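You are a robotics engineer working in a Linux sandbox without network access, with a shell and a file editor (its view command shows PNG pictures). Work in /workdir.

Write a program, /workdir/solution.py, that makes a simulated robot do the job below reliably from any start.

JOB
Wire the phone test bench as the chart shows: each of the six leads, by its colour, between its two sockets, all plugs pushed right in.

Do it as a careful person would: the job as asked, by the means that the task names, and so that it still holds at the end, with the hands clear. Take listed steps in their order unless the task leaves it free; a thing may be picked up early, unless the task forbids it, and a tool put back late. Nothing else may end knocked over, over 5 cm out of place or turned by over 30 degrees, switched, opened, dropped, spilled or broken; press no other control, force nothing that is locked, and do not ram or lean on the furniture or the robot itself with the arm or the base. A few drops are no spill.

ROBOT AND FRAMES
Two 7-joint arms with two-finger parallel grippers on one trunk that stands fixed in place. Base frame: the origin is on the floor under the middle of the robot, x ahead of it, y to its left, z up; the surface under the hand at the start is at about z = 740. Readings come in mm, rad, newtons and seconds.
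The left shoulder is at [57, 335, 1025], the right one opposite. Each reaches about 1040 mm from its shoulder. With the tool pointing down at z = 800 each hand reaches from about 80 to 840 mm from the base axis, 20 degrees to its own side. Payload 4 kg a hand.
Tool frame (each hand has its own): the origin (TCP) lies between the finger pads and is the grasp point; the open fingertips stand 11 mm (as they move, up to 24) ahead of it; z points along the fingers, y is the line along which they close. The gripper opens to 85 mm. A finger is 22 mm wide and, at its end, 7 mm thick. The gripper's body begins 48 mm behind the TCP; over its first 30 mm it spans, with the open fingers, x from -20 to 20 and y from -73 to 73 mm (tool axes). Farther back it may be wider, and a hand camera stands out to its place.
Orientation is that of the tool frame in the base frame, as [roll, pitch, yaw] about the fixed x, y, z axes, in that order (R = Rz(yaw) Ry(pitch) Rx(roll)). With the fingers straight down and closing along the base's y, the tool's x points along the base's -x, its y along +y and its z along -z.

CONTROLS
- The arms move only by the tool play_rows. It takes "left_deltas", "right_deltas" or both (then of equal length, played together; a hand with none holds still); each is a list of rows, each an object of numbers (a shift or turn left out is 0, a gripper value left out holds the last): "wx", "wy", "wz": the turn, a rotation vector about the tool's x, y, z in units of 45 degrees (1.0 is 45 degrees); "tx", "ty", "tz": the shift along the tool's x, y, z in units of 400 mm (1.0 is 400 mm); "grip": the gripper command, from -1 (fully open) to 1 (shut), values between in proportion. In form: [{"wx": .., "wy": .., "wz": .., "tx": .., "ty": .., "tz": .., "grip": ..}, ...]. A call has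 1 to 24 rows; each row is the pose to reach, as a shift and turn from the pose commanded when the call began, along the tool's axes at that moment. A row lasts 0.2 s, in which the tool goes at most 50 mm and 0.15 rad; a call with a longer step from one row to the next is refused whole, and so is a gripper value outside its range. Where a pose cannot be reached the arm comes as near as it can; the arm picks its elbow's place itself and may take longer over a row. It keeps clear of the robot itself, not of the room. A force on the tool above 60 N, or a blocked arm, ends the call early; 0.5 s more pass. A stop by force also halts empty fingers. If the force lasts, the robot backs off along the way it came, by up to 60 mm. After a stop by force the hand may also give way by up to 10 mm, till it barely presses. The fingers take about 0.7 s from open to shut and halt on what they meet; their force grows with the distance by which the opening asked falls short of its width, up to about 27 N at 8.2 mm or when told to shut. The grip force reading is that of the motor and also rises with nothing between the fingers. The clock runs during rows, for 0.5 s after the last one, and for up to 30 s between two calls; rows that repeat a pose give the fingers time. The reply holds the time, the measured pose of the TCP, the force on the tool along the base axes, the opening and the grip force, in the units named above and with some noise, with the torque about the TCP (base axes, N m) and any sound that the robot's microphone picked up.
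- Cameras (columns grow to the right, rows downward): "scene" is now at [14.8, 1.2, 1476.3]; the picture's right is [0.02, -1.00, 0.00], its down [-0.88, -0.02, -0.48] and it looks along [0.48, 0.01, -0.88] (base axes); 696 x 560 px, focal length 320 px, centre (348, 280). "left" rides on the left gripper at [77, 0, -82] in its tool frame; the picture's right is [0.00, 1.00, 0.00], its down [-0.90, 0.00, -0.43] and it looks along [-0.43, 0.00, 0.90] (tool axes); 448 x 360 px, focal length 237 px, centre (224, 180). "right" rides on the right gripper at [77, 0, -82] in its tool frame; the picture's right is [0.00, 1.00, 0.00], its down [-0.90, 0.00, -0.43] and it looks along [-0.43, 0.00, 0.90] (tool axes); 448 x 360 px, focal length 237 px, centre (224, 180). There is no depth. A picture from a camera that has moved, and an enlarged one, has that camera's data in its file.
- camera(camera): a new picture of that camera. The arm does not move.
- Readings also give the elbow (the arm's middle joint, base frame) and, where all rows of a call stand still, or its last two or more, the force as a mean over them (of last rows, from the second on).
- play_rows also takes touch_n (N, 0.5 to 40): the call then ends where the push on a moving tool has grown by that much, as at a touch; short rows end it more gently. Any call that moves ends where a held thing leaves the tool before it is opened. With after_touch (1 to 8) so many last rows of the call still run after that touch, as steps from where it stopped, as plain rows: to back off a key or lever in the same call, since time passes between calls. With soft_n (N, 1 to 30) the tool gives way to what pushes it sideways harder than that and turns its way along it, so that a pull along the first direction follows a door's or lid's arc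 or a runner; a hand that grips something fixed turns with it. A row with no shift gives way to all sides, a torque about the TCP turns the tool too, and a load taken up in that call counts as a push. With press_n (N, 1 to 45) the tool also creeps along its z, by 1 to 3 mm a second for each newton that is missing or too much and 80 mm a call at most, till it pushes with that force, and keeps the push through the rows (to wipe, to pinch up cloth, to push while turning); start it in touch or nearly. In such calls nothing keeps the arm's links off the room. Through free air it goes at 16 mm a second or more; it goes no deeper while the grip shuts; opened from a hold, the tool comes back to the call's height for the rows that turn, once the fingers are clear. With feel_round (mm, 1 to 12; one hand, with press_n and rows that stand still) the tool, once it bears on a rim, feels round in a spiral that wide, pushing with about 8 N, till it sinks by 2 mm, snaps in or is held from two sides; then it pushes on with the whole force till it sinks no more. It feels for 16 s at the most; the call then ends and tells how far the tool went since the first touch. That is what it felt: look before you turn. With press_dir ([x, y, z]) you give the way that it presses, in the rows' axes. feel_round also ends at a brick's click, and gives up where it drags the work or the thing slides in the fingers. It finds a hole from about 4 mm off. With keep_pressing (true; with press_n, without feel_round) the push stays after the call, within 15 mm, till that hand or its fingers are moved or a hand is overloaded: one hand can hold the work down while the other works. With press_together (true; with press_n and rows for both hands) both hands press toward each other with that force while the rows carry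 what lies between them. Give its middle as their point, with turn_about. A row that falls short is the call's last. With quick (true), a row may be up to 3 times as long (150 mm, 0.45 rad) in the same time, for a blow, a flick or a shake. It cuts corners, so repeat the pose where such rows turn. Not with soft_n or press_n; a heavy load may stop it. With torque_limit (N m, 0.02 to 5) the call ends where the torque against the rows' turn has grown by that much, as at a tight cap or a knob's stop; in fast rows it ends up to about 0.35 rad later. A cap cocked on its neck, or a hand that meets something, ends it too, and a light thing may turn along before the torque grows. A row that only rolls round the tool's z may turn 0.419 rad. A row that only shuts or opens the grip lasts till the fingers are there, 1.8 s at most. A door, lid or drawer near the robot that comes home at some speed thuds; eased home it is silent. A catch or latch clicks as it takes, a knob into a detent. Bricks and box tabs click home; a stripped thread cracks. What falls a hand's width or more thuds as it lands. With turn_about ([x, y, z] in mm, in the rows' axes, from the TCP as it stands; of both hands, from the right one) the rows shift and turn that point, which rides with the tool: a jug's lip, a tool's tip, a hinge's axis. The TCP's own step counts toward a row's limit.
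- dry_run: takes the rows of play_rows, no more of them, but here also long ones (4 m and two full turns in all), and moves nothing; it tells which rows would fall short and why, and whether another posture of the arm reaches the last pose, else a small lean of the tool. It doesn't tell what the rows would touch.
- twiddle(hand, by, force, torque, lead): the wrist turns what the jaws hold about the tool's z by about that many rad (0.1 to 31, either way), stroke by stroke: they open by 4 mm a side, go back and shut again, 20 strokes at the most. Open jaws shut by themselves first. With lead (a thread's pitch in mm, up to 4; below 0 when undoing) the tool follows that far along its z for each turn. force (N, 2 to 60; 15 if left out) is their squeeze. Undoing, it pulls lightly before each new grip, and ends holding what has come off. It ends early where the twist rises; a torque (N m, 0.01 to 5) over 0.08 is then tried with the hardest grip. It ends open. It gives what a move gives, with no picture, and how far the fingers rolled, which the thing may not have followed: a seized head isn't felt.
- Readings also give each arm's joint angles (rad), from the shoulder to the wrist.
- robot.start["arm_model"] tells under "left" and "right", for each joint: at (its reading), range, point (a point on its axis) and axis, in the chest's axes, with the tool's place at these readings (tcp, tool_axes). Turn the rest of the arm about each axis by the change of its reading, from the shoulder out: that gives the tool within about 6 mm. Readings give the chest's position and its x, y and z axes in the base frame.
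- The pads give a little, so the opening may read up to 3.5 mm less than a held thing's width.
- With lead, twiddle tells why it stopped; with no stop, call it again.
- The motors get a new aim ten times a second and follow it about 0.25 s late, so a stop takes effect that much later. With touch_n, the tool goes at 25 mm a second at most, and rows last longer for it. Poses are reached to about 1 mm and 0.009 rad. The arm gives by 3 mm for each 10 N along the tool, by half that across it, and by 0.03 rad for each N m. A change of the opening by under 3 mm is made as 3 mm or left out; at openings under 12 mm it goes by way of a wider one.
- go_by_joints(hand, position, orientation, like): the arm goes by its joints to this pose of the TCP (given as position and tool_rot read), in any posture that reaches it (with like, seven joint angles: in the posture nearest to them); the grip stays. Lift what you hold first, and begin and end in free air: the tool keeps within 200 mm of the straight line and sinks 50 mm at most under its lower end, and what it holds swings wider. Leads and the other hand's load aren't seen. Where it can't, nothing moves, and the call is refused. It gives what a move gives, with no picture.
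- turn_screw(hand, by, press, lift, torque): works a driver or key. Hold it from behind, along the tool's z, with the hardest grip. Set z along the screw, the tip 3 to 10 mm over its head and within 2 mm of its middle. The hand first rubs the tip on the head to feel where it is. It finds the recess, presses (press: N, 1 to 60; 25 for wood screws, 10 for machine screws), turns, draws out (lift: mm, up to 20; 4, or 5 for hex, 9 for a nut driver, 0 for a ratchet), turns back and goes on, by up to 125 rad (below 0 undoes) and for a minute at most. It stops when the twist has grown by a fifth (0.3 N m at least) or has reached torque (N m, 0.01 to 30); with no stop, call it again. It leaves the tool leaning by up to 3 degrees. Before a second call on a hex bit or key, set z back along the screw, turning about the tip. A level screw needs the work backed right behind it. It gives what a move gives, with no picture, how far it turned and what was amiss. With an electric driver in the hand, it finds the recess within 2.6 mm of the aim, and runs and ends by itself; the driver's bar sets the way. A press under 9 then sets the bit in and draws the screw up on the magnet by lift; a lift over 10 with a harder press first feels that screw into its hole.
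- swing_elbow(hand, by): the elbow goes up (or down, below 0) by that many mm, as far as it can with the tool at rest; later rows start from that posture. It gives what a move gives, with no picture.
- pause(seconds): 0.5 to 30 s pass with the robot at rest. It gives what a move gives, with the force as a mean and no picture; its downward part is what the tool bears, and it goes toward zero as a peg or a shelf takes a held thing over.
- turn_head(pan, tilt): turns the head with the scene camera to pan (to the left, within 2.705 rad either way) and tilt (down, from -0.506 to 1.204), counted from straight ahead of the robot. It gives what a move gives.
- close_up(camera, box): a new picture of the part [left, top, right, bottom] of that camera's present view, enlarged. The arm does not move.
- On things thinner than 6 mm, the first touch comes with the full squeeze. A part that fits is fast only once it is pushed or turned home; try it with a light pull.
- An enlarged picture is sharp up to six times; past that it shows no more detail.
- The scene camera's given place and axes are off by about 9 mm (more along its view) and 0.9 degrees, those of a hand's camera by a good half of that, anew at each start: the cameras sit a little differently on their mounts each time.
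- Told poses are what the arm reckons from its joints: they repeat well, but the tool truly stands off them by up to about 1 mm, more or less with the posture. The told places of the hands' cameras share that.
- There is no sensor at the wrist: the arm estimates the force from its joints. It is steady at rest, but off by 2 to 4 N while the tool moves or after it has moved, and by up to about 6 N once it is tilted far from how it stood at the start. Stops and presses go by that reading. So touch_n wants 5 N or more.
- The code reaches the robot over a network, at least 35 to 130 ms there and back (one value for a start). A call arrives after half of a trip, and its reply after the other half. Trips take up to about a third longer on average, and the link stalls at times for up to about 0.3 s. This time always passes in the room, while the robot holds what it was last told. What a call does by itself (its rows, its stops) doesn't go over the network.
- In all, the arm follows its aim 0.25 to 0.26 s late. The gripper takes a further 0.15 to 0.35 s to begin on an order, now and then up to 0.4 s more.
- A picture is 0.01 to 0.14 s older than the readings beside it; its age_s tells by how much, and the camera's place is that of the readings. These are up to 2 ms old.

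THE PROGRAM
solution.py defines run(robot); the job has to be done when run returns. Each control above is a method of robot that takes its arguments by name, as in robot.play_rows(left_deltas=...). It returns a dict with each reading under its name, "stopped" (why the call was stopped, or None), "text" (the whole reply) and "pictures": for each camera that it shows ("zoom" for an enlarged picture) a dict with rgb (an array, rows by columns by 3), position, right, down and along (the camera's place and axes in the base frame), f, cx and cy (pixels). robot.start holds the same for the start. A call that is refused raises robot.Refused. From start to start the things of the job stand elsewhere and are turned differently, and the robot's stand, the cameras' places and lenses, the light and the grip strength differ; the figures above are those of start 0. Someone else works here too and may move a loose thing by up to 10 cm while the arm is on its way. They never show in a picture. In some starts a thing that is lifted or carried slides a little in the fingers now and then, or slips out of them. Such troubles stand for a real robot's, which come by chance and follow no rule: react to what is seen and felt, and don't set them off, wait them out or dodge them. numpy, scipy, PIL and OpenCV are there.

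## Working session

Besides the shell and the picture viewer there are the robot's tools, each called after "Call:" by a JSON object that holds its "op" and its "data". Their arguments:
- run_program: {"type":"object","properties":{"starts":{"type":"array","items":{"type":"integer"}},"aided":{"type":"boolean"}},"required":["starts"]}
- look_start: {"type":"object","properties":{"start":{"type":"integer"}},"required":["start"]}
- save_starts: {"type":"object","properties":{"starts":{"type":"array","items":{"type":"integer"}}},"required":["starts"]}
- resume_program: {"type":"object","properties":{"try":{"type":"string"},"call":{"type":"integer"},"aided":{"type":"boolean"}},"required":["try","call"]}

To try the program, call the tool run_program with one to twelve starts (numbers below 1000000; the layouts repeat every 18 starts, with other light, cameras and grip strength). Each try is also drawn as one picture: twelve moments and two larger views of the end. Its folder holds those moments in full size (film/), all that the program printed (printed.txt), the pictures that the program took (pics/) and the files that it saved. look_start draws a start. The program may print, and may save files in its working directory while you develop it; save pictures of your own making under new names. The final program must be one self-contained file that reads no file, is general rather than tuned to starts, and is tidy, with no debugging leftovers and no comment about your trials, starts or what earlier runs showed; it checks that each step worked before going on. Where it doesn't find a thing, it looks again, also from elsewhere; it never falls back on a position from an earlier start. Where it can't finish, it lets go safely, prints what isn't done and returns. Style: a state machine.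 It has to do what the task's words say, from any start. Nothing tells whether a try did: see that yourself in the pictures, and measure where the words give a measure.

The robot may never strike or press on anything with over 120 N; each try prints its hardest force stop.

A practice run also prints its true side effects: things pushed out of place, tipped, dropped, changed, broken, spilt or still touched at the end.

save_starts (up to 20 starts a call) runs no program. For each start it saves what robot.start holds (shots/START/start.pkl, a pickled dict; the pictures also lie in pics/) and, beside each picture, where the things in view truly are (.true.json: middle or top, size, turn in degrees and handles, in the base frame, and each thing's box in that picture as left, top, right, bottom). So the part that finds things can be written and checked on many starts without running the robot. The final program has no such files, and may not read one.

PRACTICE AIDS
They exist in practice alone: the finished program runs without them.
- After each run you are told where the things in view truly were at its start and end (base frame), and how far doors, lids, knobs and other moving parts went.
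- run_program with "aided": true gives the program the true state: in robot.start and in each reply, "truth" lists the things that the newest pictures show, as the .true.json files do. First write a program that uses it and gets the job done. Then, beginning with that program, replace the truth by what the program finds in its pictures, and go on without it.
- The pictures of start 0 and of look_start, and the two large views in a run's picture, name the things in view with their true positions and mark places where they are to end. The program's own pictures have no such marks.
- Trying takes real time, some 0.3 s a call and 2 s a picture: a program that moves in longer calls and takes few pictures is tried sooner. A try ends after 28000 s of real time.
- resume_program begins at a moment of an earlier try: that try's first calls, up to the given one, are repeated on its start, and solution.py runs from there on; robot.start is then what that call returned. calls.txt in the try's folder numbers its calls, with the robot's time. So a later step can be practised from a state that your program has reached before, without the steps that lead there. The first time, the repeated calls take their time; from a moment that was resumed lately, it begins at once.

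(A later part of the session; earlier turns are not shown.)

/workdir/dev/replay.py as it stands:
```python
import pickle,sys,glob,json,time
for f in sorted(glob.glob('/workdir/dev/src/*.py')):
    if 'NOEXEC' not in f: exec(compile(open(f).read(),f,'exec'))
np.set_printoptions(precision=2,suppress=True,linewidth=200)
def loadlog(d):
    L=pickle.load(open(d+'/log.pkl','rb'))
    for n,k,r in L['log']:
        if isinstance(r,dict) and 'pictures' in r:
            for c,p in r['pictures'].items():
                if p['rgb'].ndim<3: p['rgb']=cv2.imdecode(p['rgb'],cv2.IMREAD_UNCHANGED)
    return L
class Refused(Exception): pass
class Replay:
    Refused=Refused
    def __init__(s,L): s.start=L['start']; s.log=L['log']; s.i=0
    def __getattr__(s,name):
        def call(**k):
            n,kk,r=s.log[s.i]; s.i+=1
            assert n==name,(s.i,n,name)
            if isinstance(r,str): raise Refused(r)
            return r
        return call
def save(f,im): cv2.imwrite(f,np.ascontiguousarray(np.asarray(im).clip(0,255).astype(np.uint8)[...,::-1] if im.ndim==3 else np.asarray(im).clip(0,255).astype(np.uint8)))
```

```bash
cd /workdir/dev && cat src/50_plan.py src/45_table.py
```

```text
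# ------------------------------------------------------------ planning a transfer

HOVER = 80.0          # how high over its grasp the hand arrives and looks
CORD_START = (-45.0, 0.0, 0.0)   # where a cord begins to bend, in its plug's frame
Transfer = namedtuple("Transfer", "cost arm plug socket lean grasp carry seat posture")


def upright_frame(plug):
    """A lying plug's frame turned so that z is its upper side, and its width in that frame."""
    shape, axis = SHAPES[plug.kind], plug.pose.R[:, 0]
    level = axes_from(axis, Z)
    if plug.kind == "banana":
        return Pose(plug.pose.p, level), shape.width
    roll = np.degrees(np.arctan2(plug.pose.R[:, 1] @ level[:, 2], plug.pose.R[:, 1] @ level[:, 1]))
    roll = (roll + 90) % 180 - 90
    on_edge = abs(roll) > 60
    roll -= 90 * np.sign(roll) * on_edge
    return Pose(plug.pose.p, level @ turn(X, np.clip(0.5 * roll, -10, 10))), shape.height if on_edge else shape.width


def grasp_pose(frame, lean, floor):
    """The tool's pose on a plug: leaning back over the cord, the fingertips just behind the face."""
    sine, cosine = np.sin(np.radians(lean)), np.cos(np.radians(lean))
    axes = axes_from((cosine, 0, sine), (sine, 0, -cosine))
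    tips = np.array([-3 - FINGER_HALF * cosine, 0, FINGER_HALF * sine - 5.5])
    pose = frame @ Pose(tips - FINGER_END * axes[:, 2], axes)
    corners = pose.at([(x, y, FINGER_END) for x in (-FINGER_HALF, FINGER_HALF) for y in (-16, 16)])
    return pose + Z * max(floor - corners[:, 2].min(), 0)


class Planner:
    """Chooses the arm, the lean of the hand and the posture for taking a plug to a socket."""

    def __init__(self, arms, room, bench, table):
        self.arms, self.room, self.bench, self.table = arms, room, bench, table
        self.offered = {colour: [] for colour in CHART}   # where free plugs were meant to be laid before

    def carry(self, grasp, held, seat, way):
        """Poses from lifting a plug to holding it upright in front of its socket.

        Half way, the hand has made a share of its swing and leans by some degrees: the way.
        """
        lifted = grasp + Z * 50
        front = (seat + 30 * (seat.R[:, 2] + Z)) @ held.inverse()
        heading = heading_of(np.cross(Z, lifted.R[:, 1]))
        swing = (heading_of(np.cross(Z, front.R[:, 1])) - heading + 180) % 360 - 180
        middle = (lifted.p + front.p) / 2
        middle[0] = min(middle[0], self.bench.origin[0] - 75)
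        middle[2] = max(lifted.p[2], front.p[2])
        return [lifted, Pose(middle, turn(Z, heading + way[0] * swing) @ turn(Y, way[1]) @ turn(X, 180)), front]

    def seats(self, plug, width, socket):
        """The plug's poses in the socket that are worth trying, each with its cost."""
        shape = SHAPES[plug.kind]
        if plug.kind == "banana":
            yaws = [(yaw, abs(yaw) / 60) for yaw in (0, -25, 25, -50, 50, -80, 80)]
        else:
            yaws = [(0, 0), (180, 2)] if width == shape.width else [(-90, 1), (90, 1)]
        return [(Pose(self.bench.place(socket), turn(Z, yaw + self.bench.yaw) @ axes_from(-Z, -X)), cost)
                for yaw, cost in yaws]

    def options(self, plug, socket, floor, way):
        """Transfers for which the hand has room, as yet without an arm."""
        frame, width = upright_frame(plug)
        for (seat, cost), lean in product(self.seats(plug, width, socket), (45, 37, 53, 30, 61)):
            grasp = grasp_pose(frame, lean, floor)
            held = grasp.inverse() @ frame
            carry = self.carry(grasp, held, seat, way)
            seated = seat @ held.inverse()
            stations = [grasp + Z * HOVER, grasp] + carry + [seated + Z * 22, seated]
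            path = stations[:1]
            for station, count in zip(stations[1:], (2, 1, 5, 5, 1, 1)):
                path += path[-1].steps_to(station, count, None)
            p, R = np.array([pose.p for pose in path]), np.array([pose.R for pose in path])
            room = min(self.room.hand_clearance(p[:3], R[:3], width + OPENING).min(),
                       self.room.hand_clearance(p[3:], R[3:], width + 6).min())
            if room > 1.5:
                cost += abs(lean - 45) / 16 + max(8 - room, 0) / 3
                yield Transfer(cost, None, plug, socket, lean, grasp, carry, seat, None), p, R

    def best(self, plug, socket, arm=None):
        """The best transfer, or None.  A given arm is to go on from the posture it is in."""
        found, floor = [], self.table.floor_beside(plug)
        for way in ((0.5, 0), (0, 40), (1, -40), (0.5, 45), (0.5, -45)):
            found += filter(None, [self.best_by_way(plug, socket, floor, arm, way)])
            if found and found[-1].cost < 2.5:
                break
        return min(found, key=lambda transfer: transfer.cost, default=None)

    def best_by_way(self, plug, socket, floor, arm, way):
        options = list(self.options(plug, socket, floor, way))
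        if not options:
            return None
        p, R = np.array([o[1] for o in options]), np.array([o[2] for o in options])
        best = None
        for candidate in [arm] if arm else self.arms:
            if arm:
                index = np.arange(len(options))
                start = arm.chain.solve(np.tile(arm.joints, (len(index), 1)), p[:, 0], R[:, 0], 8)[0]
            else:
                start, index = candidate.postures(p[:, 0], R[:, 0], 300 // len(options) + 10)
            if not len(start):
                continue
            q, margin, room = start, np.full(len(start), 0.4), np.full(len(start), 60.0)
            for step in range(p.shape[1]):
                q, miss = candidate.chain.solve(q, p[index, step], R[index, step], 3)
                margin = np.minimum(margin, np.where(miss < 0.02, candidate.chain.margin(q), -1))
                room = np.minimum(room, candidate.body_clearance(q))
            costs = np.array([options[i][0].cost for i in index]) + 20 * (0.4 - margin) ** 2 + (60 - room) / 40
            costs += 0.3 * (start[:, 5] < 0) + 0.1 * np.abs(start - PARKING).max(1)
            costs[(margin < (0.02 if arm else 0.08)) | (room < 10)] = np.inf
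            i = costs.argmin()
            if costs[i] < (best.cost if best else np.inf):
                best = options[index[i]][0]._replace(cost=float(costs[i]), arm=candidate, posture=start[i])
        return best

    def stays_handy(self, free, socket, cord_starts):
        """Whether a lead's free plug can still be taken to the socket once its other end has gone this way.

        A cord that is nearly taut also swings the plug round, to point away from the other end.
        """
        frame, length = upright_frame(free)[0], CHART[free.colour].length
        for start in cord_starts:
            away = (frame.p - start) * (1, 1, 0)
            reach = np.sqrt(max(length ** 2 - (start[2] - frame.p[2]) ** 2, 0))
            if np.linalg.norm(away) > reach:
                frame = Pose(frame.p - away + reach * unit(away), axes_from(away, Z))
        frames = [Pose(frame.p, turn(Z, slew) @ frame.R) for slew in (-8, 8)]
        if np.linalg.norm(away) > 0.75 * reach:
            frames.append(Pose(frame.p, axes_from(unit(away) - 0.25 * X, Z)))
        note('  free', frame.p - self.bench.origin, [round(heading_of(f.R[:, 0])) for f in frames], [bool(self.best(free._replace(pose=f), socket)) for f in frames])  #DBG
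        return all(self.best(free._replace(pose=frame), socket) for frame in frames)

    def laying_spots(self, socket, side):
        """Over which spots to let a lead hang, so that its free plug can be taken afterwards; the best first.

        The cord arches to the side that it came from, so the plug comes to lie a little
        farther round to that side, as far from the socket as the cord lets it.
        """
        colour, other, spots, second_best = COLOUR_OF[socket], OTHER_END[socket], [], []
        length, foot = CHART[colour].length, self.bench.origin + (0, SOCKETS[socket].y, 5)
        for angle, sign in product(range(6, 82, 5), (-1, 1)):
            axes = turn(Z, 180 - sign * angle)
            frame = Pose(foot + (length - SOCKETS[socket].z) * axes[:, 0], axes)
            x, y, _ = frame.p - self.bench.origin
            if TABLE_EDGE + 45 < x < -110 and abs(y) < 440:
                used = sum(np.linalg.norm(frame.p - place) < 30 for place in self.offered[colour])
                cost = (abs(x + 160) / 40 + 4 * (side * sign < 0) + 2 * used + max(37 - angle, 0) / 8
                        + self.table.clutter(colour, frame, (-45, 15), 25) / 150)
                spots.append((cost, frame, sign))
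        for _, frame, sign in sorted(spots, key=lambda spot: spot[0])[:16]:
            askew = [Pose(frame.p + 15 * X, frame.R @ turn(Z, sign * slew)) for slew in (-8, 24)]
            handy = [self.best(Plug(colour, SOCKETS[other].kind, pose, 1.0), other) for pose in askew]
            spot = foot + 0.85 * length * turn(Z, sign * 1800 / length) @ frame.R[:, 0]
            if all(handy):
                self.offered[colour].append(frame.p)
                yield spot
            elif any(handy):
                second_best.append((frame.p, spot))
        for place, spot in second_best:
            self.offered[colour].append(place)
            yield spot

    def pinches(self, colour, plugs):
        """Upright poses of a hand in which it can pinch a lead's cord, the best first."""
        found = []
        for piece, flip in product(self.table.cord_pieces(colour), (0, 180)):
            pose = Pose(np.r_[piece.p[:2], self.bench.origin[2] + FINGER_END + 0.8], turn(Z, flip) @ piece.R @ DOWN)
            room = self.room.hand_clearance(pose.p, pose.R, 4 + OPENING)
            from_plug = min((np.linalg.norm(plug.pose.p - piece.p) for plug in plugs), default=70)
            if room > 2 and from_plug > 45:
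                found.append((max(12 - room, 0) / 3 + abs(from_plug - 70) / 40
                              + self.table.clutter(colour, piece, (-12, 12), 17) / 20, pose))
        return [pose for _, pose in sorted(found, key=lambda pinch: pinch[0])]
# ------------------------------------------------------- the table seen from above

Plug = namedtuple("Plug", "colour kind pose score")
PLAN_CORNER, PLAN_SIZE = np.array([TABLE_EDGE + 2, -600, 6]), (480, 1160)


def plug_stamp(outlines, colour):
    """Weights that add up to 1 on a plug whose body, tip and neck have these corners."""
    cells = np.moveaxis(np.mgrid[-35:36, -35:36], 0, -1)
    body, tip, neck = (beyond_hull(cells, corners) for corners in outlines)
    around = (body > 0) & (body < 4) & (tip > 0) & (neck > 0)
    body, tip, neck = body < -0.5, (tip < 0) & (body > 0), (neck < -0.5) & (body > 0)
    metal = 0.0 if colour == "white" else -0.2
    return np.float32(sum(weight * area / max(area.sum(), 1)
                          for weight, area in ((0.8, body), (0.2, neck), (-0.8, around), (metal, tip))))


class Table:
    """A plan of the table from the head's camera, 1 mm to the cell, with the leads on it."""

    def __init__(self, cameras, bench):
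        self.cameras, self.bench = cameras, bench
        self.first = None
        self.corner = self.eye = self.likeness = None

    def look(self, camera="scene"):
        """Make a new plan.  A hand's camera gives only the open table that it sees past its fingers."""
        self.corner = self.bench.origin + PLAN_CORNER
        grid = level_grid(self.corner, PLAN_SIZE, 1.0)
        whole = self.cameras.whole(camera)
        self.eye, plan = whole.pose.p, whole.sample(grid)
        for along in (350, -380, 0):
            part = cube_round(self.bench.origin + (-75, along, 10), (215, 200, 0))
            picture = self.cameras.enlarge(camera, whole, part)
            shown = picture.shows(grid, 3)
            plan[shown] = picture.sample(grid)[shown]
        x, y, _ = np.moveaxis(grid - self.bench.origin, -1, 0)
        seen = (x < CASE_FRONT - 3) & (np.abs(y) < 490) & whole.shows(grid)
        if camera != "scene":
            seen &= whole.project(grid)[..., 1] < 0.58 * whole.size[1]
        self.cameras.gain[camera] = TABLE_PAINT / np.median(plan[seen], axis=0)
        plan = cv2.GaussianBlur(plan * np.float32(self.cameras.gain[camera]), (0, 0), 0.6)
        if self.first is None:
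            self.first = plan
        if camera == "scene":
            seen |= cv2.GaussianBlur(np.abs(np.log((plan + 10) / (self.first + 10))).max(-1), (0, 0), 1) > 0.2
        self.likeness = {colour: likeness * seen for colour, likeness in likenesses(plan, np.ones(3)).items()}

    def cell(self, points):
        """Where in the plan points appear, as (row, column)."""
        rays = np.asarray(points, float) - self.eye
        return (self.eye + rays * (self.corner[2] - self.eye[2]) / rays[..., 2:] - self.corner)[..., :2]

    def point(self, cell, height):
        """The point at this height over the table that appears in a cell."""
        ray = self.corner + np.r_[cell, 0] - self.eye
        return self.eye + ray * (self.bench.origin[2] + height - self.eye[2]) / ray[2]

    def values(self, image, points):
        return ndimage.map_coordinates(image, np.moveaxis(self.cell(points), -1, 0), order=1)

    def clutter(self, colour, frame, xs, half_width):
        """How many square mm of other leads lie in a strip along a frame's x."""
        zone = frame.at([(x, y, 0) for x in range(*xs) for y in np.arange(-half_width, half_width)])
        return sum(np.maximum(2 * self.values(likeness, zone) - 1, 0).sum()
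                   for other, likeness in self.likeness.items() if other != colour)

    def floor_beside(self, plug):
        """How low the fingertips may come beside a plug without catching another lead's cord."""
        half_width = (SHAPES[plug.kind].width + OPENING) / 2 + 9
        crowded = self.clutter(plug.colour, plug.pose - 3 * Z, (-27, -9), half_width) > 8
        return self.bench.origin[2] + (4.4 if crowded else 0.8)

    def resting_point(self, cell, half_height):
        """The same for something that lies on an instrument, if that is seen there, or on the table."""
        for case in CASES:
            x, y, _ = self.point(cell, case.height + half_height) - self.bench.origin
            if CASE_FRONT < x < case.back and case.right < y < case.left:
                return self.point(cell, case.height + half_height)
        return self.point(cell, half_height)

    def loose_plugs(self, colour, plugged):
        """The plugs of a lead that are in none of its sockets, as far as they are seen."""
        likeness = self.likeness[colour].copy()
        kinds = [SOCKETS[name].kind for name in CHART[colour].sockets if name not in plugged]
        for name in set(CHART[colour].sockets) & set(plugged):
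            ends = self.cell(self.bench.place(name) + np.outer((0, 32), Z))[:, ::-1].astype(int)
            cv2.line(likeness, tuple(ends[0]), tuple(ends[1]), 0, 26)
        padded = np.pad(likeness, 48)
        blobs = cv2.GaussianBlur(likeness, (0, 0), 3.5)
        spots = []
        for _ in range(5):
            row, column = np.unravel_index(blobs.argmax(), blobs.shape)
            if blobs.max() < 0.4:
                break
            cv2.circle(blobs, (int(column), int(row)), 24, 0, -1)
            patch = padded[row:row + 97, column:column + 97]
            spots.append({kind: self.match_plug(patch, np.array([row, column]), colour, kind) for kind in set(kinds)})
        best, best_total = [], 0
        for choice in product(range(len(spots) + 1), repeat=len(kinds)):
            plugs = [spots[i][kind] for i, kind in zip(choice, kinds) if i < len(spots) and spots[i][kind].score > 0.4]
            total = sum(plug.score for plug in plugs)
            if total > best_total and (len(plugs) < 2 or np.linalg.norm(plugs[0].pose.p - plugs[1].pose.p) > 10):
                best, best_total = plugs, total
        return best

    def match_plug(self, patch, cell, colour, kind):
        shape, parts, best = SHAPES[kind], plug_parts(kind), None
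        middle = self.resting_point(cell, shape.height / 2)
        for heading in range(0, 360, 5):
            axes = turn(Z, heading)
            pose = Pose(middle + shape.length / 2 * axes[:, 0], axes)
            stamp = plug_stamp([self.cell(pose.at(part)) - cell for part in parts], colour)
            match = cv2.matchTemplate(patch, stamp, cv2.TM_CCORR)
            if best is None or match.max() > best.score:
                shift = np.r_[np.unravel_index(match.argmax(), match.shape), 13] - 13
                best = Plug(colour, kind, pose + shift, float(match.max()))
        return best

    def cord_pieces(self, colour):
        """Frames, with x along the cord, at which a lead lies straight on the open table."""
        likeness = self.likeness[colour][:int(CASE_FRONT - TABLE_EDGE) - 15].astype(np.float32)
        ridge = cv2.GaussianBlur(likeness, (0, 0), 1.5)
        field = cv2.GaussianBlur(edge_field(np.dstack([100 * likeness ** 2] * 3), 1.5, 0.3), (0, 0), 5)
        found = (ridge > 0.5) & (ridge == ndimage.maximum_filter(ridge, 7)) & (np.linalg.norm(field, axis=-1) > 0.45)
        return [Pose(self.point(cell, 2.0), turn(Z, -heading_of(field[tuple(cell)]) / 2))
                for cell in np.argwhere(found)]

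    def trace(self, colour, ends):
        """The cells of a lead's cord between two points, in steps of 2 mm."""
        cost = 1 / (0.03 + cv2.GaussianBlur(self.likeness[colour], (0, 0), 1.0)[::2, ::2] ** 2)
        number = np.arange(cost.size).reshape(cost.shape)
        here = number[1:-1, 1:-1].ravel()
        ways = [(0, 1), (1, 0), (1, 1), (1, -1)]
        there = np.concatenate([here + rows * cost.shape[1] + columns for rows, columns in ways])
        here, lengths = np.tile(here, 4), np.repeat(np.linalg.norm(ways, axis=1), len(here))
        graph = sparse.csr_matrix((lengths * (cost.flat[here] + cost.flat[there]), (here, there)), (cost.size,) * 2)
        first, last = (number[tuple(np.clip(cell // 2, 1, np.array(cost.shape) - 2).astype(int))]
                       for cell in self.cell(ends))
        before = dijkstra(graph, directed=False, indices=last, return_predecessors=True)[1]
        path = [first]
        while path[-1] != last:
            path.append(before[path[-1]])
        return 2 * np.column_stack(np.unravel_index(path, cost.shape))

    def lies_on(self, upper, lower, cords):
        """Whether one lead's cord or plug is seen across the cord of another."""
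        cells = cords[lower]
        cells = np.vstack([cells, (cells[1:] + cells[:-1]) // 2])
        hidden = cells[self.likeness[upper][tuple(cells.T)] > self.likeness[lower][tuple(cells.T)] + 0.4]
        return bool(np.any(np.linalg.norm(hidden[:, None] - cords[upper], axis=-1) < 8))
```

```bash
cd /workdir/dev && cat src/10_base.py src/20_arm.py
```

```text
"""Wire the phone test bench: six leads, twelve plugs, one plug at a time.

The sockets face up and the plugs lie flat.  A plug is therefore taken by its
sides with the hand leaning back over its cord, turned upright, and pushed in
with the hand leaning the other way.  Lengths are in mm, in the base frame
unless a name says otherwise.
"""
from collections import Counter, namedtuple
from itertools import product

import cv2
import numpy as np
from scipy import ndimage, sparse
from scipy.optimize import least_squares
from scipy.sparse.csgraph import dijkstra
from scipy.spatial.transform import Rotation

# ---------------------------------------------------------------- the equipment

X, Y, Z = np.eye(3)
TABLE_Z = 740.0

# A plug's frame: origin in the middle of the body's front face, x towards the
# tip, y across its width, z through its thickness.
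Shape = namedtuple("Shape", "length width height bevel pin pin_width pin_height")
SHAPES = {
    "banana": Shape(27.9, 11.0, 11.0, 1.8, 16.0, 3.8, 3.8),
    "usb_a": Shape(25.9, 16.0, 8.9, 1.2, 8.8, 12.2, 4.6),
    "usb_c": Shape(25.9, 13.0, 8.9, 1.2, 6.8, 8.6, 2.6),
}
NECK = 9.0   # the length of the sleeve between a plug's body and its cord

# The bench's frame: origin on the table under the row of sockets, y along the row.
Socket = namedtuple("Socket", "kind y z")
SOCKETS = {
    "earth point": Socket("banana", 335.0, 30.0),
    "supply earth": Socket("banana", 245.0, 64.0),
    "supply minus": Socket("banana", 207.0, 64.0),
    "supply plus": Socket("banana", 169.0, 64.0),
    "supply usb": Socket("usb_a", 128.0, 64.0),
    "meter in": Socket("banana", 39.0, 46.0),
    "meter out": Socket("banana", -9.0, 46.0),
    "tester in": Socket("usb_a", -94.0, 31.5),
    "tester out": Socket("usb_a", -136.0, 31.5),
    "phone plus": Socket("banana", -223.0, 33.0),
    "phone minus": Socket("banana", -265.0, 33.0),
    "phone usb": Socket("usb_c", -319.0, 33.0),
}
Case = namedtuple("Case", "right left back height paint")
CASES = [
    Case(308, 362, 45, 30, (70, 130, 85)),
    Case(104, 266, 125, 64, (205, 205, 195)),
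    Case(-32, 62, 105, 46, (70, 70, 72)),
    Case(-156, -75, 65, 32, (100, 80, 160)),
    Case(-352, -198, 125, 33, (120, 125, 132)),
]
CASE_FRONT = -17.0
TABLE_EDGE = -265.0
TABLE_PAINT = (185, 152, 108)

# The wiring chart: each lead's two sockets, and the length of its cord.
Lead = namedtuple("Lead", "sockets length")
CHART = {
    "green": Lead(("earth point", "supply earth"), 250.0),
    "red": Lead(("supply plus", "meter in"), 270.0),
    "white": Lead(("supply usb", "tester in"), 345.0),
    "yellow": Lead(("meter out", "phone plus"), 355.0),
    "blue": Lead(("tester out", "phone usb"), 315.0),
    "black": Lead(("supply minus", "phone minus"), 590.0),
}
COLOUR_OF = {socket: colour for colour, lead in CHART.items() for socket in lead.sockets}
OTHER_END = {lead.sockets[i]: lead.sockets[1 - i] for lead in CHART.values() for i in (0, 1)}


class Trouble(Exception):
    """A step did not work; the state machine decides how to go on."""


# --------------------------------------------------------------------- geometry

def unit(v):
    v = np.asarray(v, float)
    return v / (np.linalg.norm(v, axis=-1, keepdims=True) + 1e-12)


def turn(axis, degrees):
    return Rotation.from_rotvec(np.radians(degrees) * unit(axis)).as_matrix()


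def heading_of(direction):
    return np.degrees(np.arctan2(direction[1], direction[0]))


def axes_from(x, z):
    """Right-handed axes with this x, and z as near to the given one as can be."""
    x = unit(x)
    y = unit(np.cross(z, x))
    return np.column_stack([x, y, np.cross(x, y)])


def rotation_vector(matrix):
    v = np.stack([matrix[..., 2, 1] - matrix[..., 1, 2], matrix[..., 0, 2] - matrix[..., 2, 0],
                  matrix[..., 1, 0] - matrix[..., 0, 1]], -1)
    cosine = np.trace(matrix, axis1=-2, axis2=-1) - 1
    return unit(v) * np.arctan2(np.linalg.norm(v, axis=-1), cosine)[..., None]


class Pose:
    """A position p and axes R."""

    def __init__(self, p, R):
        self.p, self.R = np.asarray(p, float), np.asarray(R, float)

    def __matmul__(self, other):
        return Pose(self.p + self.R @ other.p, self.R @ other.R)

    def __add__(self, shift):
        return Pose(self.p + shift, self.R)

    def __sub__(self, shift):
        return Pose(self.p - shift, self.R)

    def inverse(self):
        return Pose(-self.R.T @ self.p, self.R.T)

    def at(self, *points):
        """Where a point, given as x, y, z, or an array of points of this frame is."""
        return self.p + np.asarray(points if len(points) == 3 else points[0], float) @ self.R.T

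    def steps_to(self, other, stride, swing):
        """Evenly spaced poses up to the other one, or that many if swing is None."""
        twist = Rotation.from_matrix(self.R.T @ other.R).as_rotvec()
        count = stride if swing is None else int(np.ceil(max(
            np.linalg.norm(other.p - self.p) / stride, np.linalg.norm(twist) / swing, 1e-3)))
        shares = np.arange(1, count + 1) / count
        turns = Rotation.from_rotvec(shares[:, None] * twist).as_matrix()
        return [Pose(self.p + s * (other.p - self.p), self.R @ T) for s, T in zip(shares, turns)]


DOWN = axes_from(-X, -Z)


# --------------------------------------------------------------------- pictures

class Picture:
    """A picture with its camera's pose, which can be set right by a calibration."""

    def __init__(self, data, error=np.zeros(6)):
        self.data = data
        self.rgb = np.asarray(data["rgb"])[..., :3]
        self.focal, self.centre = data["f"], np.array([data["cx"], data["cy"]])
        self.size = np.array(self.rgb.shape[1::-1])
        axes = np.column_stack([data["right"], data["down"], data["along"]])
        self.told = Pose(data["position"], Rotation.from_matrix(axes).as_matrix())
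        self.pose = self.told @ Pose(error[:3], Rotation.from_rotvec(error[3:]).as_matrix())

    def project(self, points):
        local = (np.asarray(points, float) - self.pose.p) @ self.pose.R
        return self.focal * local[..., :2] / np.maximum(local[..., 2:], 1.0) + self.centre

    def shows(self, points, border=0.0):
        pixels = self.project(points)
        return np.all((pixels > border) & (pixels < self.size - border), axis=-1)

    def mm_per_pixel(self, point):
        return (point - self.pose.p) @ self.pose.R[:, 2] / self.focal

    def sample(self, points, image=None):
        """The image's values where a two-dimensional array of points appears."""
        return sample(self.rgb if image is None else image, self.project(points))


def sample(image, pixels):
    where = (pixels - 0.5).astype(np.float32)
    return cv2.remap(image, where, None, cv2.INTER_LINEAR, borderMode=cv2.BORDER_REPLICATE)


def level_grid(corner, size, step):
    """Points of a level rectangle; the first index runs along x, the second along y."""
    xs, ys = np.arange(0, size[0] + 1e-6, step), np.arange(0, size[1] + 1e-6, step)
    return corner + xs[:, None, None] * X + ys[None, :, None] * Y


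def edge_field(image, blur, floor):
    """Each pixel's edge direction as (cos 2a, sin 2a), of length near 1 on a clear edge."""
    smooth = cv2.GaussianBlur(np.sqrt(image.astype(np.float32)), (0, 0), blur)
    down, right = np.gradient(smooth, axis=(0, 1))
    field = np.stack([(right ** 2 - down ** 2).sum(-1), (2 * right * down).sum(-1)], -1)
    return field / (np.linalg.norm(field, axis=-1, keepdims=True) + floor)


class Cameras:
    """Takes pictures and keeps what is known of each camera's mounting error."""

    def __init__(self, robot):
        self.robot = robot
        self.error = {name: np.zeros(6) for name in ("scene", "left", "right")}
        self.gain = {name: np.ones(3) for name in self.error}

    def whole(self, name):
        return Picture(self.robot.camera(camera=name)["pictures"][name], self.error[name])

    def enlarge(self, name, view, points):
        """A close-up of the part of that camera's present view that holds the points."""
        pixels = view.project(points)
        low, high = pixels.min(0), pixels.max(0)
        half = view.size * np.clip(np.max((high - low) / view.size), 1 / 6, 1) / 2
        middle = np.clip((low + high) / 2, half, view.size - half)
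        box = [round(float(v), 1) for v in np.r_[middle - half, middle + half]]
        return Picture(self.robot.close_up(camera=name, box=box)["pictures"]["zoom"], self.error[name])


def cube_round(point, half):
    return point + np.array(list(product((-1, 1), repeat=3))) * half


# ------------------------------------------------------------- arms and the room

FINGER_END = 23.5     # how far the nearly shut fingertips stand ahead of the TCP
FINGER_HALF = 11.0    # half a finger's width
OPENING = 14.0        # how much wider than a plug the fingers come down
PARKING = np.array([-1.1, 0.3, -0.6, 1.4, 0.17, 1.5, 1.3])   # out of the head camera's way
JOINT_ROOM = np.array([1.0, 1.0, 1.0, 2.5, 1.0, 1.5, 1.0])   # weights of the joints' margins


def hand_balls(gap):
    """Balls (x, y, z, radius) in the tool frame that cover the hand; the fingertips first."""
    half = gap / 2
    fingers = [(7, half + 4, 19.5, 4), (6, half + 7, 10, 6.5), (6, half + 7, -5, 7),
               (6, half + 11, -22, 10), (4, half + 25, -27, 10), (5, half / 2 + 42, -46, 13),
               (4, half / 4 + 55, -66, 12)]
    balls = [(sx * x, sy * y, z, r) for x, y, z, r in fingers for sx in (-1, 1) for sy in (-1, 1)]
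    for side in (-1, 1):
        balls += [(0, 20 * side, -66, 22), (-44, 9 * side, -92, 14), (-44, 9 * side, -110, 14),
                  (56, 24 * side, -152, 28)]
    balls += [(0, 0, -95, 34), (0, 0, -125, 39), (0, 0, -165, 41), (0, 0, -210, 46), (0, 0, -255, 48),
              (81, 0, -98, 19), (55, 0, -113, 11)]
    return np.array(balls, float)


class Chain:
    """An arm's kinematics, for one posture or for an array of them."""

    def __init__(self, start, name):
        model = start["arm_model"][name]
        chest = Pose(start["chest position"], np.array(start["chest axes"]).T)
        self.rest, self.limits = np.array(model["at"]), np.array(model["range"])
        self.points, self.axes = chest.at(model["point"]), unit(np.array(model["axis"]) @ chest.R.T)
        self.tool = chest @ Pose(model["tcp"], Rotation.from_matrix(np.array(model["tool_axes"]).T).as_matrix())
        self.cross = np.array([np.cross(axis, -np.eye(3)) for axis in self.axes])

    def forward(self, q):
        """The tool's position and axes, and each joint's point and axis."""
        change = (np.asarray(q, float) - self.rest)[..., None, None]
        turns = np.eye(3) + np.sin(change) * self.cross + (1 - np.cos(change)) * (self.cross @ self.cross)
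        R = np.broadcast_to(np.eye(3), change.shape[:-3] + (3, 3))
        shift, points, axes = 0.0, [], []
        for i in range(7):
            points.append(R @ self.points[i] + shift)
            axes.append(R @ self.axes[i])
            R = R @ turns[..., i, :, :]
            shift = points[-1] - R @ self.points[i]
        return R @ self.tool.p + shift, R @ self.tool.R, np.stack(points, -2), np.stack(axes, -2)

    def solve(self, q, p, R, rounds, bounded=False):
        """Least joint motion to a pose, as the arm does it: postures, and how far they miss."""
        for _ in range(rounds):
            at, axes_now, points, axes = self.forward(q)
            columns = np.concatenate([np.cross(axes, at[..., None, :] - points) / 300, axes], -1)
            miss = np.concatenate([(p - at) / 300, rotation_vector(R @ axes_now.swapaxes(-1, -2))], -1)
            normal = columns.swapaxes(-1, -2) @ columns + 5e-4 * np.eye(6)
            step = (columns @ np.linalg.solve(normal, miss[..., None]))[..., 0]
            q = q + step / np.maximum(1, 2 * np.abs(step).max(-1, keepdims=True))
            if bounded:
                q = np.clip(q, *self.limits.T)
        return q, np.linalg.norm(miss, axis=-1)

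    def margin(self, q):
        """How far a posture is from the joints' ends and from a straight elbow (rad)."""
        room = np.minimum(q - self.limits[:, 0], self.limits[:, 1] - q) * JOINT_ROOM
        return np.minimum(room.min(-1), q[..., 3] - 0.3)

    def balls(self, q):
        """Balls that cover the upper arm and the forearm."""
        points = self.forward(q)[2]
        shoulder, elbow, wrist = points[..., 1:2, :], points[..., 3:4, :], points[..., 5:6, :]
        shares = np.array([[0.35], [0.68], [1.0]])
        centres = np.concatenate([shoulder + shares * (elbow - shoulder), elbow + shares * (wrist - elbow)], -2)
        return centres, np.full(6, 58.0)


class Room:
    """What hands and arms have to keep clear of, as boxes (low corner, high corner)."""

    def __init__(self):
        self.boxes = np.array([[(-90, -90, 0), (90, 90, 1600)]], float)

    def furnish(self, origin, plugged):
        """Put in the instruments, the standing plugs, the chart and the next workplaces."""
        boxes = [[(CASE_FRONT, c.right, 0), (c.back, c.left, c.height)] for c in CASES]
        boxes += [[(78, 108, 0), (108, 166, 80)], [(40, -352, 0), (125, -198, 47)],
                  [(170, -1500, 0), (500, -620, 320)], [(150, 560, 0), (500, 1500, 320)],
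                  [(TABLE_EDGE, 545, 0), (500, 1500, 50)], [(-90, 590, 0), (500, 1500, 230)],
                  [(-110, -1500, 0), (500, -600, 80)]]
        boxes += [[(125 + step, -310, 0), (500, 340, 50 + 1.75 * step)] for step in range(0, 150, 30)]
        for name in plugged:
            socket = SOCKETS[name]
            boxes.append([(-6, socket.y - 8, 0), (6, socket.y + 8, socket.z + 42)])
        self.boxes = np.concatenate([self.boxes[:1], np.array(boxes, float) + origin])

    def clearance(self, centres, radii, table=True):
        """The least gap between the balls (last axis but one of centres) and the room."""
        flat = centres.reshape(-1, 3)
        low, high = flat.min(0) - radii.max() - 60, flat.max(0) + radii.max() + 60
        gaps = centres[..., 2] - TABLE_Z if table else np.full(centres.shape[:-1], 1e3)
        for box in self.boxes[np.all((self.boxes[:, 0] < high) & (self.boxes[:, 1] > low), axis=1)]:
            outside = np.maximum(np.maximum(box[0] - centres, centres - box[1]), 0)
            gaps = np.minimum(gaps, np.sqrt((outside ** 2).sum(-1)))
        return (gaps - radii).min(-1)

    def hand_clearance(self, p, R, gap):
        """The same for a hand at these poses; its fingers may come down to the table."""
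        balls = hand_balls(gap)
        centres = p[..., None, :] + balls[:, :3] @ R.swapaxes(-1, -2)
        return np.minimum(self.clearance(centres[..., :12, :], balls[:12, 3], table=False),
                          self.clearance(centres[..., 12:, :], balls[12:, 3]))


class Arm:
    """One arm: its readings, the pose last commanded, and its moves."""

    def __init__(self, robot, name, room, cameras):
        self.robot, self.name, self.room, self.cameras = robot, name, room, cameras
        self.side = 1 if name == "left" else -1
        self.chain = Chain(robot.start, name)
        self.reading = robot.start
        self.aim = self.pose
        self.first_picture = robot.start["pictures"][name]
        self.mount = self.pose.inverse() @ Picture(self.first_picture).told
        self.other = None
        self.parked = False
        self.snapped = False   # whether a plug has been heard to snap home

    @property
    def pose(self):
        rot = Rotation.from_euler("xyz", self.reading[self.name + "_tool_rot"])
        return Pose(self.reading[self.name + "_position"], rot.as_matrix())

    @property
    def joints(self):
        return np.array(self.reading[self.name + "_joint angles"])

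    @property
    def gap(self):
        return self.reading[self.name + "_finger_gap"]

    @property
    def force(self):
        return np.array(self.reading[self.name + "_wrist_force"])

    def play(self, poses, gap=None, **options):
        """Go through the poses, one a row; returns why the arm stopped short, or None."""
        for first in range(0, len(poses), 20):
            part, rows = poses[first:first + 20], []
            for pose in part:
                step = self.aim.inverse() @ pose
                values = np.r_[step.p / 400, Rotation.from_matrix(step.R).as_rotvec() / (np.pi / 4)]
                rows.append(dict(zip(("tx", "ty", "tz", "wx", "wy", "wz"), map(float, values))))
                if gap is not None:
                    rows[-1]["grip"] = float(np.clip(1 - gap / 42.5, -1, 1))
            self.reading = self.robot.play_rows(**{self.name + "_deltas": rows}, **options)
            self.parked = False
            self.snapped |= "snap" in str(self.reading.get("heard"))
            self.aim = self.pose if self.reading["stopped"] else part[-1]
            if self.reading["stopped"]:
                return self.reading["stopped"]
        return None

    def rows_through(self, stations, stride, swing):
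        poses = [self.aim]
        for station in stations:
            poses += poses[-1].steps_to(station, stride, swing)
        return poses[1:]

    def move(self, *stations, stride=30.0, swing=0.12, rest=1, gap=None, **options):
        """Move in straight lines through free air, and make sure of having arrived."""
        stop = self.play(self.rows_through(stations, stride, swing) + [stations[-1]] * rest, gap, **options)
        if stop or np.linalg.norm(self.pose.p - stations[-1].p) > 8:
            self.aim = self.pose
            raise Trouble(f"the {self.name} arm did not arrive: {stop or 'out of reach'}")

    def press(self, pose):
        """Aim at a pose just past a contact; the arm's own give makes the force."""
        self.play(self.rows_through([pose], 1.5, 0.03) + [pose] * 2)

    def set_gap(self, gap):
        self.play([self.aim], gap)

    def look(self, points):
        """A close-up of the points from the hand's camera, and the tool's pose in it."""
        camera = self.pose @ self.mount
        view = dict(self.first_picture, position=camera.p, **dict(zip(("right", "down", "along"), camera.R.T)))
        picture = self.cameras.enlarge(self.name, Picture(view, self.cameras.error[self.name]), points)
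        return picture, picture.told @ self.mount.inverse()

    def body_clearance(self, q):
        """The least gap between the arm's links and the room or the other arm."""
        centres, radii = self.chain.balls(q)
        p, R = self.chain.forward(q)[:2]
        hand = p[..., None, :] + np.array([[0, 0, -60.0], [0, 0, -170]]) @ R.swapaxes(-1, -2)
        others = np.vstack([self.other.chain.balls(self.other.joints)[0], self.other.chain.points[:2],
                            self.other.pose.at([(0, 0, -30), (0, 0, -160)])])
        apart = np.linalg.norm(np.concatenate([centres, hand], -2)[..., None, :] - others, axis=-1)
        return np.minimum(self.room.clearance(centres, radii), apart.min((-1, -2)) - 140)

    def postures(self, p, R, count):
        """Up to count elbow-up postures for each pose: the postures and their poses' indices."""
        rng = np.random.default_rng(count)
        seeds = rng.uniform([-1.2, 0.4, -1.7, 1.0, -2.6, -1.6, -2.6], [1.2, 1.4, 0.7, 2.3, 2.6, 1.6, 2.6],
                            (len(p) * count, 7))
        index = np.repeat(np.arange(len(p)), count)
        q, miss = self.chain.solve(seeds, p[index], R[index], 14, True)
        elbow = self.chain.forward(q)[2][:, 3]
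        good = (miss < 2e-3) & (q[:, 1] > 0.15) & (np.abs(q[:, 2]) < 2.0) & (self.chain.margin(q) > 0.08)
        good &= (elbow[:, 2] > TABLE_Z + 270) & (elbow[:, 1] * self.side > 0)
        return q[good], index[good]

    def swing_is_clear(self, start, end):
        """Whether going by the joints from one posture to another keeps off the room."""
        q = start + np.linspace(0, 1, 25)[:, None] * (end - start)
        p, R = self.chain.forward(q)[:2]
        hand, body = self.room.hand_clearance(p, R, 40.0), self.body_clearance(q)
        lowest = min(p[0, 2], p[-1, 2], TABLE_Z + 200) - 15
        return (hand.min() > min(hand[0], hand[-1], 30) - 8 and p[:, 2].min() > lowest
                and body.min() > min(body[0] - 2, 0))

    def swing(self, posture, depth=0):
        """Go by the joints, in several legs where the arm refuses a long one."""
        p, R = self.chain.forward(posture)[:2]
        angles = Rotation.from_matrix(R).as_euler("xyz")
        try:
            self.reading = self.robot.go_by_joints(hand=self.name, position=p.tolist(),
                                                   orientation=angles.tolist(), like=posture.tolist())
        except self.robot.Refused as refusal:
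            if depth == 3:
                raise Trouble(f"the {self.name} arm refuses: {refusal}") from None
            self.swing((self.joints + posture) / 2, depth + 1)
            self.swing(posture, depth + 1)
            return
        self.parked = False
        self.aim = self.pose if self.reading["stopped"] else Pose(p, R)
        if self.reading["stopped"]:
            raise Trouble(f"the {self.name} arm was stopped: {self.reading['stopped']}")

    def raised(self, posture):
        """The posture after lifting the hand to well above everything on the table."""
        p, R = self.chain.forward(posture)[:2]
        for height in np.linspace(p[2], max(p[2], TABLE_Z + 300), 6):
            higher, miss = self.chain.solve(posture, np.r_[p[:2], height], R, 4)
            if miss > 0.01 or self.chain.margin(higher) < 0.03 or self.body_clearance(higher) < 2:
                break
            posture = higher
        return posture

    def can_follow(self, poses, gap):
        """Whether the arm can go through the poses from where it is, with the hand off the room."""
        q = self.joints
        for pose in poses:
            q, miss = self.chain.solve(q, pose.p, pose.R, 3)
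            if (miss > 0.01 or self.chain.margin(q) < 0.02 or self.body_clearance(q) < 0
                    or self.room.hand_clearance(pose.p, pose.R, gap) < 1):
                return False
        return True

    def withdraw(self):
        """Draw the fingers out of any loop of cord, along their axis and feeling for a snag."""
        back = -self.aim.R[:, 2]
        for direction in (back, unit(back + Z), Z):
            goal = self.aim + 90 * direction
            if self.can_follow(self.aim.steps_to(goal, 4, None), self.gap):
                stop = self.play(self.rows_through([goal], 5, 0.1), touch_n=9)
                note('  withdraw', direction, stop, self.force)  #DBG
                if not stop:
                    return

    def travel(self, posture):
        """Go to a posture through free air, high over the cords, by the first way that is clear."""
        here, high_here, high_there = self.joints, self.raised(self.joints), self.raised(posture)
        low_here, low_there = (int(self.chain.forward(q)[0][2] < TABLE_Z + 170) for q in (here, posture))
        tucked = (high_here + high_there) / 2 - np.array([0, 0.45, 0, 0, 0, 0, 0])
        detours = tucked + np.random.default_rng(0).normal(size=(60, 7)) * np.linspace(0, 0.7, 60)[:, None]
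        ways = [[high_here] * low_here + [high_there] * low_there, [high_here, high_there]]
        ways += [[high_here, q, high_there] for q in detours if self.chain.margin(q) > 0.05]
        for way in ways:
            legs = [here] + way + [posture]
            if all(self.swing_is_clear(a, b) for a, b in zip(legs, legs[1:])):
                for leg in legs[1:]:
                    if np.abs(leg - self.joints).max() > 0.02:
                        self.swing(leg)
                return
        raise Trouble(f"no clear way for the {self.name} arm")

    def reach(self, pose):
        """Travel to a pose in the handiest posture; False if there is none."""
        q = self.postures(pose.p[None], pose.R[None], 60)[0]
        q = q[self.body_clearance(q) > 15] if len(q) else q
        if not len(q) or self.room.hand_clearance(pose.p, pose.R, 85.0) < 25:
            return False
        effort = np.abs(q - self.joints).max(1) - 2 * np.minimum(self.chain.margin(q), 0.3)
        try:
            self.travel(q[np.argmin(effort)])
        except Trouble:
            return False
        return True

    def park(self):
        if not self.parked:
            self.travel(PARKING)
            self.parked = True
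```

```bash
cd /workdir/dev && python3 sm.py 023 -b | sed -n '120,160p'; ls ../runs/023_start68 | head; cat pv.py; grep -n "" ../runs/023_start68/notes.txt | sed -n '/bla\|black/,$p' | cut -c1-220 | tail -n 150 | head -130
```

```text
blu tes.out l45 c1.4 (-158,-182,-140) @403 f0.87 !the fingers stand 18.0 mm apart on a plug of 16.0 mm 414
blu tes.out l45 c1.4 (-158,-182,-140) @422 f0.89 !the fingers stand 18.0 mm apart on a plug of 16.0 mm 433
unplug blue call 441 843.4 regrip 12.8 LAY(-171,-113;0,-70) p2(-0.4) P0.3/16N
blu tes.out l37 c2.0 (-135,-166,-145) @480 f0.89 twist 9 p3(-0.7) P6.7/16N? wwwwwwww P4.5/23N? ww P0.8/23N
red met.in l45 c1.3 (-112,38,-95) @594 HI f0.76 h2.5/ p2(-1.8) P5.1/20N? wwwwwwww P4.2/23N? wwwwwwww P1.8/24N? wwwwwwww P-2.5/25N? !the red plug does not snap into meter in 680
bla pho.minu r61 c2.7 (-241,-348,-120) @819 f0.78 LAY(-188,200;20,70) p2(-0.0) P-0.2/18N
unplug black call 869 1602.2 regrip 11.2 LAY(-147,214;20,70) p2(-0.2) P0.0/16N
unplug black call 914 1709.8 regrip 11.2 LAY(-188,200;40,70) p3(-2.9) tilt -2.7 10.9 8.7 P0.1/16N
unplug black call 961 1819.5 regrip 11.2
bla sup.minu r45 c1.2 (-130,-353,125) @983 f0.1 z29.04 pi-0.35/0.05 !the black plug is not where it was seen 990
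bla sup.minu r45 c1.2 (-118,-354,130) @998 f0.59 z13.77 pi0.18/0.39 LAY(-188,-258;0,0) h2.8/ s.53 rim-2.9 !the black plug does not enter supply minus 1092
bla sup.minu l45 c3.3 (-97,-378,-35) @1107 !the left arm did not arrive: out of reach 1110
bla sup.minu l45 c3.3 (-97,-378,-35) @1117 !the left arm did not arrive: out of reach 1120
bla sup.minu l37 c4.1 (-219,-306,-45) @1127 !the left arm did not arrive: out of reach 1130 !the black lead cannot be taken anywhere 1138
bla sup.minu l45 c3.3 (-97,-378,-35) @1145 !the left arm did not arrive: out of reach 1148
bla sup.minu l45 c3.3 (-97,-378,-35) @1155 !the left arm did not arrive: out of reach 1158 !the black lead cannot be taken anywhere 1165
bla sup.minu l45 c3.3 (-97,-378,-35) @1169 !the left arm did not arrive: out of reach 1172
bla sup.minu l45 c3.3 (-97,-378,-35) @1179 !the left arm did not arrive: out of reach 1182 !the black lead cannot be taken anywhere 1191
bla sup.minu l45 c3.3 (-97,-378,-35) @1198 !the left arm did not arrive: out of reach 1201
bla sup.minu l45 c3.3 (-97,-378,-35) @1209 !the left arm did not arrive: out of reach 1212
doubt phone plus call 1218 2407.6 !no clear way for the left arm 1218 !PRINT Not done: black lead in supply minus; black lead in phone minus !END 10 2407.6 2321 cpu 152
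  seen: pho.plu 0.4/.07, met.out 0.4/.21, met.in 0.9/.21, ear.poi -0.1/.38
calls.txt
film
film.png
log.pkl
notes.txt
pics
printed.txt
solution.py
# python3 pv.py run idx idx ... : montage of the pictures at/after those log indices
exec(open('replay.py').read())
def pics(run,ids,cols=4,out='/tmp/a.png'):
    L=pickle.load(open(glob.glob('/workdir/runs/'+run)[0]+'/log.pkl','rb'))['log']; ims=[]
    for i in ids:
        n=1
        if isinstance(i,tuple): i,n=i
        while n:
            if isinstance(L[i][2],dict) and L[i][0] in('close_up','camera'):
                c,p=list(L[i][2]['pictures'].items())[0]; im=cv2.imdecode(p['rgb'],cv2.IMREAD_UNCHANGED)
                if im.shape[1]==448: im=im[::-1,::-1]
                im=cv2.resize(im,(448,360),interpolation=cv2.INTER_AREA).copy(); cv2.putText(im,f'{run[-2:]}:{i}',(3,14),0,0.5,(255,0,255)); ims.append(im); n-=1
            i+=1
    return ims
def sheet(ims,cols=4,out='/tmp/a.png'):
    while len(ims)%cols: ims.append(ims[0]*0)
    save(out,np.vstack([np.hstack(ims[i:i+cols]) for i in range(0,len(ims),cols)]))
if __name__=='__main__':
    ims=[]
    for a in sys.argv[1:]:
        if 'start' in a: run=a
        else: ims+=pics(run,[tuple(map(int,a.split('+'))) if '+' in a else int(a)])
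    sheet(ims)
338:  rim 1.47 [ 0.8 -0.8  6.9]
339:  poke 4.0 0.1 [ 0.2 -1.7  7.4]
340:  poke 4.0 0.34 [-0.5 -1.5  6.1]
341:  poke 4.0 0.1 [-0.5 -1.5  7.4]
342:  poke 4.0 0.2 [ 0.4 -1.7  6.4]
343:  poke 4.0 0.24 [ 1.3 -1.9  5.7]
344:  poke 4.0 0.2 [ 0.6 -2.5  7. ]
345:  poke 4.0 0.32 [ 1.4 -1.9  5.7]
346:  poke 4.0 0.54 [-0.1 -2.2  6.6]
347:  poke 6.5 0.64 [-0.4 -2.8  9.7]
348:  poke 4.0 0.44 [-0.3 -0.9  5.4]
349:  poke 6.5 0.44 [-1.  -1.7  8.8]
350:  poke 4.0 0.24 [-0.1 -1.2  5.8]
351:  poke 4.0 0.34 [-0.3 -1.8  7.2]
352:  poke 4.0 0.34 [-0.2 -1.5  6.5]
353:  poke 4.0 0.24 [-1.  -1.4  6.2]
354:  poke 4.0 0.2 [-0.2 -0.9  6.4]
355:  poke 4.0 0.44 [-0.1 -0.4  7.2]
356:  poke 6.5 0.52 [-0.6 -1.6 10.3]
357:PRINT the black plug does not enter supply minus
358:TROUBLE the black plug does not enter supply minus 729
359:  withdraw [ 0.23 -0.67  0.71] None [-1.8 -1.4  0.3]
360:plugs {'black': [[-206.0, 270.0, 6.0, 125, 0.76]]}
361:== black supply minus right 45 1.8 [-205.81  269.64    5.5 ] 125 floor 0.8 call 742 1311.6
362:  fine [-206.87  269.24    4.77] [ 0.05 -0.02  1.  ] 0.55 moved [-1.05 -0.4  -0.73] flat 5.099842683123143 0.56
363:  grip 45 1.8 12.7 [ 0.43 -0.88 -0.  ] 0.55 None [ 5.11 -0.   34.05]
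364:  hold [-1.99  0.66  0.   -0.04  0.   -0.15] 0 12.7 [-1.3 -1.2 -0.3]
365:  hold [-0.26  0.29 -0.01 -0.03 -0.   -0.05] 0 12.7 [ 0.  -0.4  2.6]
366:  socket [-1.1  -0.44  0.  ] 0.95
367:  rim -3.0 [1.7 1.5 4.3]
368:  poke 4.0 -3.8 [-0.6 -2.4 11.1]
369:  poke 4.0 -3.43 [-0.7 -2.7 11.9]
370:  poke 4.0 -3.35 [ 0.5 -2.3 12.1]
371:  poke 4.0 -3.38 [-0.5 -1.7 11.6]
372:  poke 4.0 -3.25 [ 0.4 -1.8 11.2]
373:  poke 4.0 -3.08 [-2.  -0.7 11.4]
374:  poke 4.0 -3.33 [-1.6 -2.3 11.7]
375:  poke 4.0 -3.22 [-0.9 -0.2 11.3]
376:  poke 4.0 -3.23 [-1.2 -3.2 12.6]
377:  poke 4.0 -2.99 [-1.8 -2.9 12.4]
378:  poke 4.0 -3.13 [-1.6 -4.  12.6]
379:  poke 4.0 -3.02 [ 0.4 -2.2 10. ]
380:  poke 4.0 -3.03 [-2.1 -2.5 10.7]
381:  poke 4.0 -2.91 [-2.5 -2.5 11.2]
382:  poke 4.0 -3.11 [-1.5 -2.4 10.6]
383:PRINT the black plug does not enter supply minus
384:TROUBLE the black plug does not enter supply minus 811
385:  withdraw [ 0.41 -0.58  0.71] None [-0.9 -0.5  0.5]
386:plugs {'black': [[-208.0, 268.0, 6.0, 130, 0.77]]}
387:== unplug black call 824 1443.2
388:  regrip 11.2
389:  hold [ 0.5   0.03 -0.01 -0.   -0.01 -0.1 ] 0 11.2 [-2.2 -0.5  2. ]
390:  hold [ 0.19 -0.15 -0.04 -0.02 -0.   -0.04] 0 11.2 [-1.  -0.1  2.1]
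391:  lay [-147.05  214.46    5.  ] 0 -35 834
392:  hold [ 1.71 -0.11 -0.01  0.02 -0.01  0.01] 0 10.8 [-2.8  0.2  1.7]
393:  socket [-2.07  0.76  0.  ] 0.93
394:  rim -0.28 [-1.9  2.2  9.1]
395:  poke 4.0 2.84 [0.  0.7 5.2]
396:  poke 6.5 4.9 [-2.2  1.9  7.1]
397:  found 0 0.0 -2.6
398:  tilt -2.1 11.1 10.6 [-0.1  2.5  7.4]
399:  push 1.0 [-5.83  0.18  0.18] [-0.5  4.   9.7] False
400:  push -0.5 [-5.33  0.18  0.08] [-2.3  4.7 11.7] False
401:  push -2.0 [-5.2   0.31  0.3 ] [-1.4  3.6 12.5] False
402:  push -3.5 [-4.86  0.43  0.25] [-2.8  4.3 14.2] False
403:  push -5.0 [-4.4   0.41 -0.  ] [-3.1  4.5 15.5] False
404:  push -6.5 [-4.17  0.34  0.01] [-2.2  3.4 16.1] False
405:  push -8.0 [0.03 0.34 0.11] [-0.3  2.7 13.8] True
406:  push -9.5 [0.03 0.34 0.11] [-0.9  3.  15. ] True
407:plugs {'black': [[-88.0, 186.0, 6.0, 150, 0.76]]}
408:== unplug black call 870 1560.1
409:PRINT no clear way for the left arm
410:TROUBLE no clear way for the left arm 870
411:plugs {'black': [[-88.0, 186.0, 6.0, 150, 0.75]]}
412:== unplug black call 874 1560.1
413:PRINT no clear way for the left arm
414:TROUBLE no clear way for the left arm 874
415:plugs {'black': [[-88.0, 186.0, 6.0, 150, 0.76]]}
416:== unplug black call 878 1560.1
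417:PRINT no clear way for the left arm
418:TROUBLE no clear way for the left arm 878
419:plugs {'black': [[-88.0, 186.0, 6.0, 150, 0.76]]}
420:== unplug black call 882 1560.1
421:PRINT no clear way for the left arm
422:TROUBLE no clear way for the left arm 882
423:plugs {'black': [[-88.0, 186.0, 6.0, 150, 0.76]]}
424:== unplug black call 886 1560.1
425:PRINT no clear way for the left arm
426:TROUBLE no clear way for the left arm 886
427:plugs {'black': [[-88.0, 186.0, 6.0, 150, 0.76]]}
428:== unplug black call 890 1560.1
429:PRINT no clear way for the left arm
430:TROUBLE no clear way for the left arm 890
431:plugs {'black': [[-88.0, 186.0, 6.0, 150, 0.76]]}
432:== unplug black call 894 1560.1
433:PRINT no clear way for the left arm
434:TROUBLE no clear way for the left arm 894
435:plugs {'black': [[-88.0, 186.0, 6.0, 150, 0.76]]}
436:== unplug black call 898 1560.1
437:PRINT no clear way for the left arm
438:TROUBLE no clear way for the left arm 898
439:plugs {'black': [[-88.0, 186.0, 6.0, 150, 0.76]]}
440:== unplug black call 902 1560.1
441:PRINT no clear way for the left arm
442:TROUBLE no clear way for the left arm 902
443:plugs {'black': [[-88.0, 186.0, 6.0, 150, 0.76]]}
444:== unplug black call 906 1560.1
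445:PRINT no clear way for the left arm
446:TROUBLE no clear way for the left arm 906
447:plugs {'black': [[-88.0, 186.0, 6.0, 150, 0.76]]}
448:== unplug black call 910 1560.1
449:PRINT no clear way for the left arm
450:TROUBLE no clear way for the left arm 910
451:plugs {'black': [[-88.0, 186.0, 6.0, 150, 0.76]]}
452:== unplug black call 914 1560.1
453:PRINT no clear way for the left arm
454:TROUBLE no clear way for the left arm 914
455:plugs {'black': [[-88.0, 186.0, 6.0, 150, 0.76]]}
456:== unplug black call 918 1560.1
457:PRINT no clear way for the left arm
458:TROUBLE no clear way for the left arm 918
459:plugs {'black': [[-88.0, 186.0, 6.0, 150, 0.76]]}
460:== unplug black call 922 1560.1
461:PRINT no clear way for the left arm
462:TROUBLE no clear way for the left arm 922
463:plugs {'black': [[-88.0, 186.0, 6.0, 150, 0.76]]}
464:== unplug black call 926 1560.1
465:PRINT no clear way for the left arm
466:TROUBLE no clear way for the left arm 926
467:plugs {'black': [[-88.0, 186.0, 6.0, 150, 0.76]]}
```

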